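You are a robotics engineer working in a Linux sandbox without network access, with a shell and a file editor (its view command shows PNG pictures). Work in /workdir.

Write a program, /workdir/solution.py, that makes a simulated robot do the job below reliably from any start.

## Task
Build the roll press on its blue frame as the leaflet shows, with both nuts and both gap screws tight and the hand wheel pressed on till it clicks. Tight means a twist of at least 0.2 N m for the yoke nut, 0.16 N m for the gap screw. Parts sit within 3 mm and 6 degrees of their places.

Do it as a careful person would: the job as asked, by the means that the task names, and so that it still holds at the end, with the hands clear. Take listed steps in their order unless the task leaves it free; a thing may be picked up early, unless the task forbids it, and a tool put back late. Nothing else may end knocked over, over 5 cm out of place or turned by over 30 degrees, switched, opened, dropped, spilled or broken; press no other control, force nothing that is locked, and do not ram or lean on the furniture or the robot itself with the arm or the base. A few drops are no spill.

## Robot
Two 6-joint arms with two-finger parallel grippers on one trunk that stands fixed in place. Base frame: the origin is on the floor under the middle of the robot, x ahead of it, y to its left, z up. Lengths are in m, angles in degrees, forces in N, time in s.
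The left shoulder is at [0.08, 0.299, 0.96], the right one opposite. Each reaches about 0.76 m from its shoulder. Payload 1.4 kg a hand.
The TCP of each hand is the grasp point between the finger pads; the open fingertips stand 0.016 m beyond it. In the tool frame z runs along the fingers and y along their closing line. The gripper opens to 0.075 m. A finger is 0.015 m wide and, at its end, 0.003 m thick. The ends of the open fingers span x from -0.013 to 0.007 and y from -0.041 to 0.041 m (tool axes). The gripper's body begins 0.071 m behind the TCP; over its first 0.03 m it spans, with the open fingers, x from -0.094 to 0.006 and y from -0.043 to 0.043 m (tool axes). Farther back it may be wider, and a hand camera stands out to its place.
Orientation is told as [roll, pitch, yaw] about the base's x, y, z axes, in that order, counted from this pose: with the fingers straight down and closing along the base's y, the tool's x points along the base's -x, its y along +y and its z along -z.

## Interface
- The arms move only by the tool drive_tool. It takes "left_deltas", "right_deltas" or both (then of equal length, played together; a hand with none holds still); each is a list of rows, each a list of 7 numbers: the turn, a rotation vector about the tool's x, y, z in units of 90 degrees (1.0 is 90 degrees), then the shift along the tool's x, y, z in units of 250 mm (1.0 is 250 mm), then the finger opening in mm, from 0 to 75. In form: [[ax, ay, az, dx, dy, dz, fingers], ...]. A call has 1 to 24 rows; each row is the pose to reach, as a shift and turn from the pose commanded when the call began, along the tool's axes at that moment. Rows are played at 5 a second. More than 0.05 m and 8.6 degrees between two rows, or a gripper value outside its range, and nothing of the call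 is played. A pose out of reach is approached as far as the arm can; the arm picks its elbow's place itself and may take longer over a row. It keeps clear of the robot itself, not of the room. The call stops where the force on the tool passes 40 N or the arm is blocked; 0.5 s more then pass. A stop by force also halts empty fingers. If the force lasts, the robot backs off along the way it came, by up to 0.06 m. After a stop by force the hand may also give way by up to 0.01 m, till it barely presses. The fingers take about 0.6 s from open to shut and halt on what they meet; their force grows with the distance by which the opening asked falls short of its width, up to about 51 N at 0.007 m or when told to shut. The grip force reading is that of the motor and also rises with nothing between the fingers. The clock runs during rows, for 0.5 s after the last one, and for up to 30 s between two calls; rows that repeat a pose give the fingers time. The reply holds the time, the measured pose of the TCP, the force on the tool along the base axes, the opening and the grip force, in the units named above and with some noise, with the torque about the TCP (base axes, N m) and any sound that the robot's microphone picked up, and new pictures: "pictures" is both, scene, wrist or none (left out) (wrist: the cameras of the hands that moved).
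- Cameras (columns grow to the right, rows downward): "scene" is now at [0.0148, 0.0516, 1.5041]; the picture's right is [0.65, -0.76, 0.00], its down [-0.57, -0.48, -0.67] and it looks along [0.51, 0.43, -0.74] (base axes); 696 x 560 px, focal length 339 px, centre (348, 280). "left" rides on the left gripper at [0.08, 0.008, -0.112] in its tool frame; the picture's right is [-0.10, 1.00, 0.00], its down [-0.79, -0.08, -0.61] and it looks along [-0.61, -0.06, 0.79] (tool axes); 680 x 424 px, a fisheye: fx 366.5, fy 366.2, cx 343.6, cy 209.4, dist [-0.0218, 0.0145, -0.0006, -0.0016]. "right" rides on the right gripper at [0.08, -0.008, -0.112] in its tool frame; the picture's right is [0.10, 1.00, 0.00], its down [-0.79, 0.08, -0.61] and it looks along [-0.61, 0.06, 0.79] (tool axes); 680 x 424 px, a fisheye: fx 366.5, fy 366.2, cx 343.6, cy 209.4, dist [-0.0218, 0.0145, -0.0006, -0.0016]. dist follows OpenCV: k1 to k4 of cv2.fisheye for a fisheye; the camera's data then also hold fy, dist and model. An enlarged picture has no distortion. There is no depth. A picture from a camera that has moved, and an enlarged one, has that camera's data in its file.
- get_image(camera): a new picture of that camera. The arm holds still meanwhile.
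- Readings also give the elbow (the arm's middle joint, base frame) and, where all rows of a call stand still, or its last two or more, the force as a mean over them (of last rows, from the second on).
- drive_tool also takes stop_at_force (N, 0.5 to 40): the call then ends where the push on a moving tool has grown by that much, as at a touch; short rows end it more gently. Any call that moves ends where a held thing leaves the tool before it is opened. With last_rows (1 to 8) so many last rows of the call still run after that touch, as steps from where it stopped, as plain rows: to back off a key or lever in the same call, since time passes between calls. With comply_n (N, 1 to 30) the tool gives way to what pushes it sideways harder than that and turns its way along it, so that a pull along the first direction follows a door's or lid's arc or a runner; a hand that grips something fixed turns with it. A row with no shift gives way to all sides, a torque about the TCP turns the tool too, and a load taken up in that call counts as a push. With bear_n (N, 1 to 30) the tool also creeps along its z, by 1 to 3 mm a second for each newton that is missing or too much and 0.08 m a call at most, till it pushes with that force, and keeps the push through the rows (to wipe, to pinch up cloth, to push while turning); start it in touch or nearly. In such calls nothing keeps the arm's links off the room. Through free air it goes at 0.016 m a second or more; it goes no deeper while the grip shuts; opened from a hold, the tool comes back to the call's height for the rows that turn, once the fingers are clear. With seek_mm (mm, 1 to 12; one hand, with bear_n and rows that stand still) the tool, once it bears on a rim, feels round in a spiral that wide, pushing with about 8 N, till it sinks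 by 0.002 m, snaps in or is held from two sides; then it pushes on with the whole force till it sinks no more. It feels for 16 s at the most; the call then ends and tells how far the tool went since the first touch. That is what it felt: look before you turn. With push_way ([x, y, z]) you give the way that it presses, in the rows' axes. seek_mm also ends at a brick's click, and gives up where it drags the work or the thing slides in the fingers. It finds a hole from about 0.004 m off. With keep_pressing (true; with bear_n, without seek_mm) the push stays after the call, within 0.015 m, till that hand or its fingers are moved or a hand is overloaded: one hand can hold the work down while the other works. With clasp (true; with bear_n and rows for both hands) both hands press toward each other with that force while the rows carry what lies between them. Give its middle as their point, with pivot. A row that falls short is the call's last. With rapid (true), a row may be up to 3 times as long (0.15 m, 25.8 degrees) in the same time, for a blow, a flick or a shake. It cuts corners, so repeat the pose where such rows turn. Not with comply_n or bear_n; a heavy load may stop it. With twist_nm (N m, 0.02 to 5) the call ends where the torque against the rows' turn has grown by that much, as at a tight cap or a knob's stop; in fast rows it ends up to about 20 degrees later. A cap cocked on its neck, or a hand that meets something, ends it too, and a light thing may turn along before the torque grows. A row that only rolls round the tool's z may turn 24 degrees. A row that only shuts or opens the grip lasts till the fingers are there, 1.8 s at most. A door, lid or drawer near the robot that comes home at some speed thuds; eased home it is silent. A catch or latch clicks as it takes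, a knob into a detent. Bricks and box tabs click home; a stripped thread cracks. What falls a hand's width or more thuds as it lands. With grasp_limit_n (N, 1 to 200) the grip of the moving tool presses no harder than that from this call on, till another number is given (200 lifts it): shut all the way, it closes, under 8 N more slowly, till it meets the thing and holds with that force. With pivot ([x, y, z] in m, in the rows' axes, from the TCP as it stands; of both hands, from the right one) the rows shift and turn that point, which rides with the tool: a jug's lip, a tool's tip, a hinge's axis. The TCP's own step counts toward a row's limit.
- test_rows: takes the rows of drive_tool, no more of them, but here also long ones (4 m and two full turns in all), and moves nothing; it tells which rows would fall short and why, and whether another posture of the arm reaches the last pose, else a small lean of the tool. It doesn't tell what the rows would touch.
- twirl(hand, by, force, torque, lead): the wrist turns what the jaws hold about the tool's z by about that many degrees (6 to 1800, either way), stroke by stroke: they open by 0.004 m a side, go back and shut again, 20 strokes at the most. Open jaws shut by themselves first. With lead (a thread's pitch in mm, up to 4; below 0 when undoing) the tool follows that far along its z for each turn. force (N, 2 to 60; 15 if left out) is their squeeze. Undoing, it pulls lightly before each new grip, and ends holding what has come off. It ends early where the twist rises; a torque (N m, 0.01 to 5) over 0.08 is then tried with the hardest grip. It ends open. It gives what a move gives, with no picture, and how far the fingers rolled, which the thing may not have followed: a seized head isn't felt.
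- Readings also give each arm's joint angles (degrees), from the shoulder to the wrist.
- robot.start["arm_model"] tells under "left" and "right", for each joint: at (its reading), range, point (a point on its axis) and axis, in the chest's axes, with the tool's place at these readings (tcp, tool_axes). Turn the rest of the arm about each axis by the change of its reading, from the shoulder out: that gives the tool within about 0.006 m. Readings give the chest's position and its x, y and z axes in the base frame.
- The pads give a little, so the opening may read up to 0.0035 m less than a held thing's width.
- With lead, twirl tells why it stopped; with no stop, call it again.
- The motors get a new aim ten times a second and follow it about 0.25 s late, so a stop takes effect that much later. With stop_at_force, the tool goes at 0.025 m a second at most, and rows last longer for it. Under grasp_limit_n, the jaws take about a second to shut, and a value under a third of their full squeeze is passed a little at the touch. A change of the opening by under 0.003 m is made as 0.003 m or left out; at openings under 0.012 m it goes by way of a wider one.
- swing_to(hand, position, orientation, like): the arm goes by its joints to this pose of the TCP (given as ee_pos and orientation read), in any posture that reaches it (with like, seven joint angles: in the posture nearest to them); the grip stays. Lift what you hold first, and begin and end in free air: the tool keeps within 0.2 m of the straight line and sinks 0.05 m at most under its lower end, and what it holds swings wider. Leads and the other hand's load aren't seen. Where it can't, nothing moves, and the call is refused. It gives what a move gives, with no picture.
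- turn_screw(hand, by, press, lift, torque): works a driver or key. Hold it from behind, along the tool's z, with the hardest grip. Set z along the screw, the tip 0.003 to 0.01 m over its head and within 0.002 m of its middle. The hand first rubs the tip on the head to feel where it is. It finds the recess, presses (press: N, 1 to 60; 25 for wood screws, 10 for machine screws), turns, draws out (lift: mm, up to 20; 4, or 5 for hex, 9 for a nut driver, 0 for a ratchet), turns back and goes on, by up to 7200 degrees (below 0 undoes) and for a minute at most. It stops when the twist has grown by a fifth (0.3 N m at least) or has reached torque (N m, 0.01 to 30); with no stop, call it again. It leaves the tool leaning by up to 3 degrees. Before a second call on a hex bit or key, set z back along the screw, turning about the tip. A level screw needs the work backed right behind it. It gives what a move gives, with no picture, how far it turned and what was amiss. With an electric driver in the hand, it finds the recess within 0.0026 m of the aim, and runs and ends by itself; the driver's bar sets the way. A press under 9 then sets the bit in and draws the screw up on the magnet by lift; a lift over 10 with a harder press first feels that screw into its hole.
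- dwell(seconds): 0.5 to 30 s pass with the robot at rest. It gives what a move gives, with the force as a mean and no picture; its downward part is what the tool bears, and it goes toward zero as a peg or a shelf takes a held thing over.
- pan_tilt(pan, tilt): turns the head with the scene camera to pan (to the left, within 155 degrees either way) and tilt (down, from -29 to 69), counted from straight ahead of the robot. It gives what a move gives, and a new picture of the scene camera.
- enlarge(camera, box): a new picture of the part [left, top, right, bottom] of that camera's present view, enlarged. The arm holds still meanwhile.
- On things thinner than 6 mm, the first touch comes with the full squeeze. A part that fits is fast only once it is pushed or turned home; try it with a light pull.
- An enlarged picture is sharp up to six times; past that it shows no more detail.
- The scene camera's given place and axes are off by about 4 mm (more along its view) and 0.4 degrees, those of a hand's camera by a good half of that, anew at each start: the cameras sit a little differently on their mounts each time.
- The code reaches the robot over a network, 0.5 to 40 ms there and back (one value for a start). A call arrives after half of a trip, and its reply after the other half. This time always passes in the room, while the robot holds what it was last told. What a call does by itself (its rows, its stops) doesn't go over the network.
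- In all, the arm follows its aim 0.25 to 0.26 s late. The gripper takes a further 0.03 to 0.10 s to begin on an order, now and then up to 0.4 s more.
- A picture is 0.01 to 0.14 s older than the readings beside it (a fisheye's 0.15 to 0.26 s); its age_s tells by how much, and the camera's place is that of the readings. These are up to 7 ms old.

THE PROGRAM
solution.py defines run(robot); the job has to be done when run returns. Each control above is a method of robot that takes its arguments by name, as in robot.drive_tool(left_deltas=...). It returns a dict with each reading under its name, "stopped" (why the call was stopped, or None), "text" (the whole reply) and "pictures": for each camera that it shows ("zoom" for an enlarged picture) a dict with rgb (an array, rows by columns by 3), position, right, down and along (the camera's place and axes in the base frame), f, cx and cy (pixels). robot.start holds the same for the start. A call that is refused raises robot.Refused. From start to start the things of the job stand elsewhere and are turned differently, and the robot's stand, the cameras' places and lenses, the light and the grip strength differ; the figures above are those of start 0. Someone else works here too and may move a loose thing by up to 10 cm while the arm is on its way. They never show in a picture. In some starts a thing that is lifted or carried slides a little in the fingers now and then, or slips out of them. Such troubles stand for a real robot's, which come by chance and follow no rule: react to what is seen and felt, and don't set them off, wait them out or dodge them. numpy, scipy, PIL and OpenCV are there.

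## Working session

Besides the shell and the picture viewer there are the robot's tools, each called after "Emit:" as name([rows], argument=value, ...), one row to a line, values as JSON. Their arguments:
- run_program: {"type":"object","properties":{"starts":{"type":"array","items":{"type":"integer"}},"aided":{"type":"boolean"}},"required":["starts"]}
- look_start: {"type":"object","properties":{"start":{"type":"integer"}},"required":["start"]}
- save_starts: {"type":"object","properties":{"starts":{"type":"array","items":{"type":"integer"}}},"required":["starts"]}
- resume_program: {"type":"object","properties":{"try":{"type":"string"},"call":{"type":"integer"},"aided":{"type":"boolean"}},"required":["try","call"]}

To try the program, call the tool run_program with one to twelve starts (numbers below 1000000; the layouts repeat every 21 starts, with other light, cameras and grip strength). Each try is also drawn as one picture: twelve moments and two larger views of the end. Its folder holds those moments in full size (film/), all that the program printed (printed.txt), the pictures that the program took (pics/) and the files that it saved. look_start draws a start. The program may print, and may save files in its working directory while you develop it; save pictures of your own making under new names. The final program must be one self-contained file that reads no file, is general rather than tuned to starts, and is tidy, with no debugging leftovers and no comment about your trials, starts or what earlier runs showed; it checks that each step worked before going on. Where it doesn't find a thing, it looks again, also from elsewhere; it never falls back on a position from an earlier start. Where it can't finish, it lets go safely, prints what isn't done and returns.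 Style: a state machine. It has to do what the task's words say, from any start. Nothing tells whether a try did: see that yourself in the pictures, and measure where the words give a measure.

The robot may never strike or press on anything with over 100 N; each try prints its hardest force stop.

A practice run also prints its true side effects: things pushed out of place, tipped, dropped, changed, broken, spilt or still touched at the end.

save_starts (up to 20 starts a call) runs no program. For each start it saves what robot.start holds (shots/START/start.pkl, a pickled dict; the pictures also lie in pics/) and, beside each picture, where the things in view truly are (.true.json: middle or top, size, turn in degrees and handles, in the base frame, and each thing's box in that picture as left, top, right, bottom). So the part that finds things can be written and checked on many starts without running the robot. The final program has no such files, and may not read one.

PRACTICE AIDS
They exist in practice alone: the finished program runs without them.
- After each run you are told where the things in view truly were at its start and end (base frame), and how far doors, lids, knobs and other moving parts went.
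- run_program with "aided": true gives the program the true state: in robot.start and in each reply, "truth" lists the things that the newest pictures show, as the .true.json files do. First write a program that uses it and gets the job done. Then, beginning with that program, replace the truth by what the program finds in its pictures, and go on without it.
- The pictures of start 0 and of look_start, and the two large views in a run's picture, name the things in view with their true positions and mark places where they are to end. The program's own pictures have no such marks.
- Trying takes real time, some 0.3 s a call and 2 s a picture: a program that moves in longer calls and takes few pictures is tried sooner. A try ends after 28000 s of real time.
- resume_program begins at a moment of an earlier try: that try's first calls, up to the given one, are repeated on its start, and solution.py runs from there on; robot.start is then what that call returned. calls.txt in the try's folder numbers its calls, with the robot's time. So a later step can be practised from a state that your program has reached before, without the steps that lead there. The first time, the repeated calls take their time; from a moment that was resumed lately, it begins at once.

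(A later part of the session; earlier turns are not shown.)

Emit:
resume_program(try="045_start234", call=1236)

```text
start 234: the program ran to its end; ended at 2586 s after 30 calls; force stops 0; side effects: cal table0 is still touched; picture: runs/054_start234/film.png
truly, at the start (base frame, m): lower roll middle [0.436, 0.344, 0.771], turned -9.0 degrees; long-ended upper roll middle [0.505, 0.322, 0.771], turned -9.0 degrees; press yoke middle [0.701, 0.244, 0.746], turned -97.0 degrees; half bearing middle [0.445, 0.138, 0.749], turned -90.0 degrees; double bearing middle [0.4, -0.058, 0.757], turned -110.0 degrees; half bearing middle [0.454, -0.197, 0.749], turned -65.0 degrees; feed table middle [0.653, -0.219, 0.758], turned -114.0 degrees; half bearing middle [0.43, 0.073, 0.749], turned -85.0 degrees; double bearing middle [0.407, -0.14, 0.757], turned -99.0 degrees; half bearing middle [0.449, -0.259, 0.749], turned -113.0 degrees; feed table middle [0.736, -0.34, 0.758], turned -52.0 degrees; yoke nut middle [0.56, -0.281, 0.749], turned -52.0 degrees; gap screw middle [0.568, -0.349, 0.77], turned -86.0 degrees; yoke nut middle [0.509, -0.273, 0.749], turned -79.0 degrees; gap screw middle [0.572, -0.408, 0.77], turned -86.0 degrees; hand wheel middle [0.564, -0.193, 0.776], turned 20.0 degrees
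truly, at the end (base frame, m): lower roll middle [0.59, 0.015, 0.789], turned 180.0 degrees; long-ended upper roll middle [0.59, 0.003, 0.824], turned 0.0 degrees; press yoke middle [0.59, 0.009, 0.852], turned -90.0 degrees; half bearing middle [0.59, 0.076, 0.781], turned -90.0 degrees; double bearing middle [0.59, -0.057, 0.807], turned -90.0 degrees; half bearing middle [0.59, 0.076, 0.833], turned -90.0 degrees; feed table middle [0.639, 0.004, 0.871], turned -91.0 degrees; half bearing middle [0.59, -0.056, 0.781], turned -90.0 degrees; double bearing middle [0.59, 0.076, 0.807], turned -90.0 degrees; half bearing middle [0.59, -0.056, 0.833], turned -90.0 degrees; feed table middle [0.736, -0.34, 0.758], turned -52.0 degrees; yoke nut middle [0.616, -0.056, 0.867], turned -27.0 degrees; gap screw middle [0.59, 0.075, 0.87], turned -31.0 degrees; yoke nut middle [0.564, 0.076, 0.867], turned -38.0 degrees; gap screw middle [0.59, -0.057, 0.87], turned -49.0 degrees; leaflet middle [0.923, 0.077, 0.873], turned -102.0 degrees
J1 0.35 mm 0.03 deg J3 30.8 28.7 32.2 30.3 28.9 | own [ 0.17 -0.21  0.4  -0.3 ]
J1 0.49 mm 0.04 deg J3 28.9 29.1 30.3 30.0 30.6 | own [ 0.34 -0.35  0.33 -0.3 ]
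J1 0.71 mm 0.06 deg J3 30.6 30.3 32.3 30.3 31.1 | own [ 0.35 -0.3   0.32 -0.29]
J1 0.94 mm 0.08 deg J3 31.1 30.9 32.1 30.1 29.5 | own [ 0.33 -0.35  0.36 -0.28]
J4 0.50 mm 0.12 deg J3 29.5 29.8 29.0 31.4 29.9 | own [ 1.74 -0.14 -1.07  0.14]
J6 0.19 mm 0.25 deg J3 29.9 29.8 32.1 31.2 31.5 | own [ 2.28 -1.3   1.31 -1.12]
J6 0.35 mm 0.45 deg J3 31.5 31.0 30.8 31.1 29.1 | own [ 1.13 -0.93  0.83 -0.98]
```

```bash
cd /workdir; ls; wc -l src/*
```

```text
pics
runs
shots
solution.py
src
src_v1
src_v2
start0
w
    81 src/a_geom.py
   193 src/b_shape.py
   160 src/c_models.py
   256 src/d_vision.py
    83 src/e_arm.py
   122 src/e_parts.py
   327 src/f_arm.py
   238 src/g_find.py
   371 src/h_plan.py
   694 src/j_job.py
  2525 total
```

```bash
cd /workdir; cat src/f_arm.py
```

```text
# ---------------------------------------------------------------- moving an arm

class Trouble(Exception):
    """A step did not work."""


FRICTION = np.array([0.42, 0.34, 0.1, 0.85, 0.88, 0.9]) * DEG  # how far each joint trails its aim, unloaded
FRICTION_RISE = np.array([0.12, 0.117, 0.155, 0.33, 0.33, 0.33]) * DEG  # and how much farther for each N m
MASSES = [(1, (0, 0, 0.13), 1.47), (2, (0.12, 0, 0.054), 0.98), (3, (0.055, 0, 0), 0.47), (4, (0.03, 0, 0), 0.4),
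          (5, (0.09, 0, -0.005), 0.75)]  # link, place on it, kg
STIFFNESS = np.array([80.0, 80, 80, 10, 10, 10])  # of the motors, N m per radian
RIGIDITY = np.array([1500.0, 1500, 1500, 400, 200, 200])  # of the links, whose bending no reading shows
PLAY = 0.21 * DEG  # half of the first joint's backlash, which no reading shows either
SCATTER = np.array([0.2, 0.25, 0.2, 0.2, 0.15, 0.15]) * DEG  # of a joint's smallest moves
STRAIGHTEST = FOREARM_BEND + 10 * DEG
USUAL = np.array([0, 27, 94, 61, 90, 0]) * DEG
JOINT = np.eye(6)
ELBOW = np.array([0, -0.5, 1, -0.5, 0, 0])  # the joints' step that draws the hand in toward the shoulder
LINGER = 0.82  # how much of the aim's error is still there after a row

# What the pictures teach about an arm: where its base stands, the errors of its joint readings, the error
# of its camera's mount, a rest that changes with the posture, and where the first joint lies in its backlash.
BASE, OFFSETS, LENS, LOCAL, SLACK = slice(0, 3), slice(3, 9), slice(9, 15), slice(15, 21), 21
DOUBTS = np.r_[[8 * MM] * 3, np.array([1.5, 1.5, 1.5, 4, 3, 3]) * DEG, [2.5 * MM] * 3, [0.3 * DEG] * 3,
               [1.2 * MM] * 3, [0.2 * DEG] * 3, 0.15 * DEG]


class Load:
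    """A part in a hand: its width between the fingers, and its pose as the hand camera sees it."""

    def __init__(self, kind, width, seen):
        self.kind, self.width, self.seen = kind, width, seen


class Arm:
    """One arm in the press frame's coordinates. It aims past each joint's friction, and learns its own errors."""

    def __init__(self, robot, hand):
        self.robot, self.hand, self.base = robot, hand, np.eye(4)
        self.lens = View(robot.start["pictures"][hand])
        self.mount = inv(read_pose(robot.start, hand)) @ self.lens.told
        self.state, self.doubt = np.zeros(len(DOUBTS)), np.diag(DOUBTS ** 2)
        self.q, self.sag = read_joints(robot.start, hand), np.zeros(6)
        self.aim, self.aim_known = forward(hand, self.q), False
        self.opening, self.load, self.weight, self.centre = 75 * MM, None, 0.0, np.zeros(3)
        self.trims = np.zeros((2, 6))  # what the friction differs by, for rising and for falling angles
        self.wander = 0.0  # how far the aim is off along ELBOW, where a stretched arm shows it most
        self.heard, self.trail = "", []  # the sounds so far, and the joint angles that it has lately passed through
        self.note(robot.start)

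    # ---- where it is

    def stand(self, base):
        """Set where the robot stands. The readings are made to fit best in the usual posture, whatever the joints' errors."""
        self.base = base
        mix = np.eye(len(DOUBTS))
        mix[BASE, OFFSETS] = -self.slopes(USUAL)[:3]
        self.doubt = mix @ np.diag(DOUBTS ** 2) @ mix.T

    def angles(self, state=None):
        return self.q + self.sag + (self.state if state is None else state)[SLACK] * JOINT[0]

    def tool(self, q=None, state=None):
        q, x = self.angles(state) if q is None else q, self.state if state is None else state
        return shifted(step_pose(self.base @ forward(self.hand, q + x[OFFSETS]), x[LOCAL]), x[BASE])

    def eye(self, state=None):
        """The camera's pose in tool axes."""
        return step_pose(self.mount, (self.state if state is None else state)[LENS])

    def camera(self, state=None):
        return self.tool(state=state) @ self.eye(state)

    def solve(self, T):
        """The joint angles for a tool pose or for many, and how far they keep from their limits (below 0: out of reach)."""
        x = self.state
        q, span = inverse(self.hand, inv(self.base) @ step_pose(shifted(T, -x[BASE]), -x[LOCAL]))
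        q = q - x[OFFSETS]
        room = np.minimum(q - JOINT_RANGE[:, 0], JOINT_RANGE[:, 1] - q).min(-1)
        return q, np.min([room, 0.75 * (q[..., 2] - STRAIGHTEST), 100 * (UPPER_ARM + FOREARM - 1 * MM - span)], 0)

    def slopes(self, q, point=None):
        """How a point of the tool and the tool's axes move with the joints, in the frame's axes."""
        J = np.kron(np.eye(2), self.base[:3, :3]) @ jacobian(self.hand, q + self.state[OFFSETS])
        if point is not None:
            J[:3] -= skew(point - self.tool(q)[:3, 3]) @ J[3:]
        return J

    def effort(self, q, push=0.0):
        """The joints' torques for the load in the hand and for a push (force and torque) of the tool."""
        lift = self.weight * EZ
        return self.slopes(q).T @ (np.r_[lift, np.cross(self.tool(q)[:3, :3] @ self.centre, lift)] + push)

    def friction(self, q, push=0.0):
        frames, axes = links(self.hand, q + self.state[OFFSETS])
        torques = self.effort(q, push)
        for link, place, mass in MASSES:
            for j in range(link + 1):
                torques[j] += np.cross(apply(frames[link], place) - frames[j][:3, 3], 9.81 * mass * EZ) @ axes[j]
        return FRICTION + FRICTION_RISE * np.abs(torques) + (self.trims[0] - self.trims[1]) / 2

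    def note(self, reply, way=()):
        """Take in a reply; `way` lists the first joint's angles on the way there."""
        q = read_joints(reply, self.hand)
        turns = np.diff([self.q[0], *way, q[0]])
        keep = np.ones(len(DOUBTS))
        keep[LOCAL] = np.exp(-norm(q - self.q))
        self.state = self.state * keep
        for turn in turns:
            slack = self.state[SLACK]
            self.state[SLACK] = np.clip(slack - turn, min(slack, -PLAY), max(slack, PLAY))
        if np.abs(turns[-3:]).max() > 1.5 * DEG:
            self.state[SLACK] *= 0.3
        keep[SLACK] = np.exp(-(np.abs(turns).sum() / (0.8 * DEG)) ** 2)
        self.doubt = self.doubt * np.outer(keep, keep) + np.diag((1 - keep ** 2) * DOUBTS ** 2)
        self.q, self.sag, self.width = q, -self.effort(q) / RIGIDITY, reply[self.hand + "_grip_width"]
        self.force = self.base[:3, :3] @ reply.get(self.hand + "_mean force", reply[self.hand + "_ft_force"])
        self.torque = self.base[:3, :3] @ reply[self.hand + "_ft_torque"]
        self.stopped, self.moving = reply.get("stopped"), True
        self.trail = self.trail[-200:] + [q]
        self.heard += str(reply.get("heard", ""))
        if self.stopped:
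            self.aim, self.aim_known = forward(self.hand, q), False
        if self.load and (self.width < 3 * MM or "left the tool" in str(self.stopped)):
            self.unload()
            raise Trouble("a part slipped out of the fingers")
        if self.load and self.width < self.load.width - 6 * MM:
            self.load.width = self.width
            raise Trouble("a part turned in the fingers")

    # ---- what it holds

    def take(self, kind, hold):
        """The fingers have shut on a part, with the tool at `hold` in the part's axes."""
        self.load = Load(kind, self.width, inv(hold @ self.eye()))
        self.weight, self.centre = kind.weight, apply(inv(hold), kind.centre)

    def unload(self):
        self.load, self.weight = None, 0.0

    def hold(self):
        return inv(self.eye() @ self.load.seen)

    def held(self):
        return self.camera() @ self.load.seen

    # ---- moving

    def swing(self, q):
        """Go by the robot's own path."""
        T = forward(self.hand, q)
        reply = self.robot.swing_to(hand=self.hand, position=T[:3, 3].tolist(), orientation=told_orientation(T))
        self.aim, self.aim_known = T, True
        self.note(reply)

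    def anchor(self):
        """Where the motors' aim is in doubt, as after a stop, set it anew."""
        if not self.aim_known:
            self.swing(self.resting(self.angles()))

    def wait(self):
        before = self.tool()
        self.note(self.robot.dwell(seconds=0.5))
        self.moving = norm((self.tool() - before)[:3, 3]) > 1.5 * MM
        trace("wait", self, drift=pose_step(before, self.tool()))  # DEV

    def send(self, aims, way=(), opening=None, **options):
        """Play aims for the motors, one a row; rows are added where they lie too far apart. The fingers move first."""
        last, rows = self.aim, [] if opening is None else [self.aim]
        self.opening = self.opening if opening is None else opening
        for q in aims:
            step = pose_step(last, forward(self.hand, q))
            n = int(max(np.linalg.norm(step.reshape(2, 3), axis=1) / (48 * MM, 8.4 * DEG))) + 1
            rows += [step_pose(last, step * (i + 1) / n) for i in range(n)]
            last = rows[-1]
        for chunk in np.array_split(range(len(rows)), (len(rows) + 23) // 24):
            steps = [pose_step(self.aim, rows[i]) for i in chunk]
            deltas = [np.r_[step[3:] / (90 * DEG), step[:3] / 0.25, self.opening / MM].tolist() for step in steps]
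            self.aim = rows[chunk[-1]]
            self.note(self.robot.drive_tool(**{self.hand + "_deltas": deltas}, **options), way)
            way = ()
            if self.stopped:
                break

    def resting(self, q):
        """The aim under which the joints stay at these angles. Friction bears part of a heavy load."""
        effort = self.effort(q)
        borne = 0.5 * ramp(self.weight, 4, 6) * np.sign(effort) * self.friction(q) * (0, 1, 1, 1, 0, 0)
        return self.aiming(q, 0) - borne

    def aiming(self, q, way, push=0.0):
        """The aim under which the joints, each moving its way, come to these angles."""
        bent = self.effort(q) / RIGIDITY + self.effort(q, push) / STIFFNESS
        return q + bent + self.trims.mean(0) - self.wander * ELBOW + way * self.friction(q, push)

    def stretch(self):
        """From 0 for a well bent elbow to 1 for a nearly straight one."""
        return float(ramp(-self.q[2], -60 * DEG, -35 * DEG))

    def leading(self, route, push=0.0):
        """For the steps of a route: which way each joint goes, the motors' angles, and the aims that bring them there."""
        steps = np.diff(route, axis=0)
        ways = np.sign(steps) * (np.abs(steps) > 0.01 * DEG) * (np.ptp(route, axis=0) > 0.04 * DEG)
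        for before, way in zip(ways, ways[1:]):
            way[way == 0] = before[way == 0]
        motors = route[1:] + np.where(ways[:, :1] == 0, -self.state[SLACK], ways[:, :1] * PLAY) * JOINT[0]
        return ways, motors, [self.aiming(q, way, push) for q, way in zip(motors, ways)]

    def follow(self, route, push=0.0, free=True, relax=True, **options):
        """Lead the joints through these angles, as near as the elbow allows, and leave them free of strain if so told."""
        route = np.vstack([self.angles(), route])
        route[1:] += np.maximum(STRAIGHTEST - route[1:, 2:3], 0) * ELBOW
        self.wander *= LINGER ** (len(route) - 1 + relax)
        ways, motors, aims = self.leading(route, push)
        if len(aims) > 1:
            aims = [aims[0] - route[1] + route[0], *aims, aims[-1]]
        trail = self.trail
        self.send([*aims, aims[-1]] + [self.resting(motors[-1])] * relax, motors[:-1, 0], **options)
        if not self.stopped:
            self.trail = trail + list(route[1:-1]) + [self.q]
        if free and not self.stopped and np.abs(self.angles() - route[-1]).max() > 2 * DEG:
            self.wait()
        trace("follow", self, route=route, ways=ways, push=push, trims=self.trims.copy(), wander=self.wander)  # DEV
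        if free and not self.stopped and np.abs(self.angles() - route[-1]).max() > (3.5 + 3 * self.stretch()) * DEG:
            self.aim_known = False
            self.anchor()
        elif free and not self.stopped:
            self.learn(motors[-1] - self.q - self.sag, self.angles() - route[0], ways)

    def learn(self, short, moved, ways):
        """Refine the aims from how far the joints fell short in a free move."""
        way = ways[-1]
        slid = way[2] if len(ways) > 1 else np.sign(moved[2]) * ramp(abs(moved[2]), 0.2 * DEG, 0.5 * DEG)
        wander = self.stretch() * ((slid - way[2]) * self.friction(self.q)[2] - short[2])
        self.wander += wander
        short = np.clip(short + wander * ELBOW, -0.5 * DEG, 0.5 * DEG)
        change = (0.5 * short + 0.05 * DEG * (np.abs(moved) < 0.04 * DEG) * way) * (1 if len(ways) == 1 else 0.5)
        change *= 1 - self.stretch() * np.abs(ELBOW)
        self.trims = np.clip(self.trims + change * np.array([way > 0, way < 0]), -1.2 * DEG, 1.2 * DEG)

    def line(self, T, stride=12 * MM):
        """The joint angles along the straight way to a pose."""
        start = self.tool()
        step = pose_step(start, T)
        n = int(max(norm(step[:3]) / stride, norm(step[3:]) / (4 * DEG))) + 1
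        return [self.solve(step_pose(start, step * (i + 1) / n))[0] for i in range(n)]

    def go(self, T, stride=12 * MM, **options):
        self.follow(self.line(T, stride), **options)

    def miss(self, T, point):
        """The shift of a point that rides with the tool (given at the goal), and the turn, that are left to do."""
        D = T @ inv(self.tool())
        return np.r_[point - apply(inv(D), point), rotvec(D[:3, :3])]

    def settle(self, T, point, weights, tries=8):
        """Creep up on a pose until the weighted miss is under 1 (after so many tries, a little more will do),
        and tell the miss that is left. Each move scatters, so few joints take part."""
        for moves in range(tries + 5):
            error = weights @ self.miss(T, point)
            if norm(error) < (1 if moves < tries else 1.6) or moves == tries + 4:
                trace("settled", self, miss=self.miss(T, point), size=norm(error), tries=moves)  # DEV
                return norm(error)
            q = self.angles()
            J, stretched = weights @ self.slopes(q, point), 0.4 * DEG * self.stretch() * JOINT[2]
            choices = []
            for code in range(1, 64):
                part = (code >> np.arange(6)) % 2 > 0
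                step = np.zeros(6)
                step[part] = np.linalg.lstsq(J[:, part], error, rcond=None)[0]
                scatter = (J[:, part] * (SCATTER + stretched + 0.1 * np.abs(step))[part]) ** 2
                choices.append((norm(error - J @ step) ** 2 + 0.15 * scatter.sum(), code, step))
            self.follow([q + min(choices)[2]], relax=self.stretch() == 0 or self.weight > 2)

    def grip(self, opening, **options):
        self.opening = float(np.clip(opening, 0, 75 * MM))
        row = [0.0] * 6 + [self.opening / MM]
        self.note(self.robot.drive_tool(**{self.hand + "_deltas": [row] * 2}, **options))
        trace("grip", self)  # DEV

    # ---- looking

    def picture(self, points, least):
        extent = self.lens.extent
        uv = np.zeros((1, 2)) if points is None else np.clip(self.lens.at(self.camera()).project(points), 0, extent)
        if points is None or np.ptp(uv[:, 0]) > 0.9 * extent[0]:
            return View(self.robot.get_image(camera=self.hand)["pictures"][self.hand], self.camera())
        half = np.clip(np.ptp(uv, axis=0).max(), least, extent[1] - 4) / 2
        middle = np.clip((uv.min(0) + uv.max(0)) / 2, half, extent - half)
        box = np.r_[middle - half, middle + half].astype(int).tolist()
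        return View(self.robot.enlarge(camera=self.hand, box=box)["pictures"]["zoom"], self.camera())

    def look(self, points=None, least=110):
        """A picture of the hand camera at rest: all of it, or enlarged to the part that holds the points."""
        for _ in range(3):
            if self.moving:
                self.wait()
        return self.picture(points, least)

    def locate(self, view, shape, T, doubt, blockers, search, least, guesses=()):
        """Fit a thing that stands near the pose T; a good fit also improves the arm's calibration.
        The thing's own doubt grows where it is found unlikely far from T."""
        def apparent(state):
            return view.T @ inv(self.camera(state)) @ T

        def slopes(state):
            at = apparent(state)
            return np.array([pose_step(at, apparent(state + 1e-6 * e)) for e in np.eye(len(state))]).T * 1e6

        H = slopes(self.state)
        prior = np.linalg.inv(H @ self.doubt @ H.T + doubt)
        fit = search_pose(shape, T, prior, view, blockers, search, guesses)
        if fit.share < least:
            return fit
        step = pose_step(T, fit.T)
        noise = doubt * max(1, step @ prior @ step / 15) ** 2 + np.linalg.inv(fit.info - prior + spread(100, 100)) + np.linalg.inv(spread(0.15, 0.03))
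        state = self.state
        for _ in range(3):
            H = slopes(state)
            surprise = np.linalg.solve(H @ self.doubt @ H.T + noise, pose_step(apparent(state), fit.T) + H @ (state - self.state))
            state = self.state + self.doubt @ H.T @ surprise
        trace("locate", self, share=fit.share, step=pose_step(T, fit.T), chi=surprise @ (H @ self.doubt @ H.T + noise) @ surprise)  # DEV
        self.doubt = self.doubt - self.doubt @ H.T @ np.linalg.solve(H @ self.doubt @ H.T + noise, H @ self.doubt)
        self.state = state
        fit.T = self.camera() @ inv(view.T) @ fit.T
        view.T = self.camera()
        return fit
```

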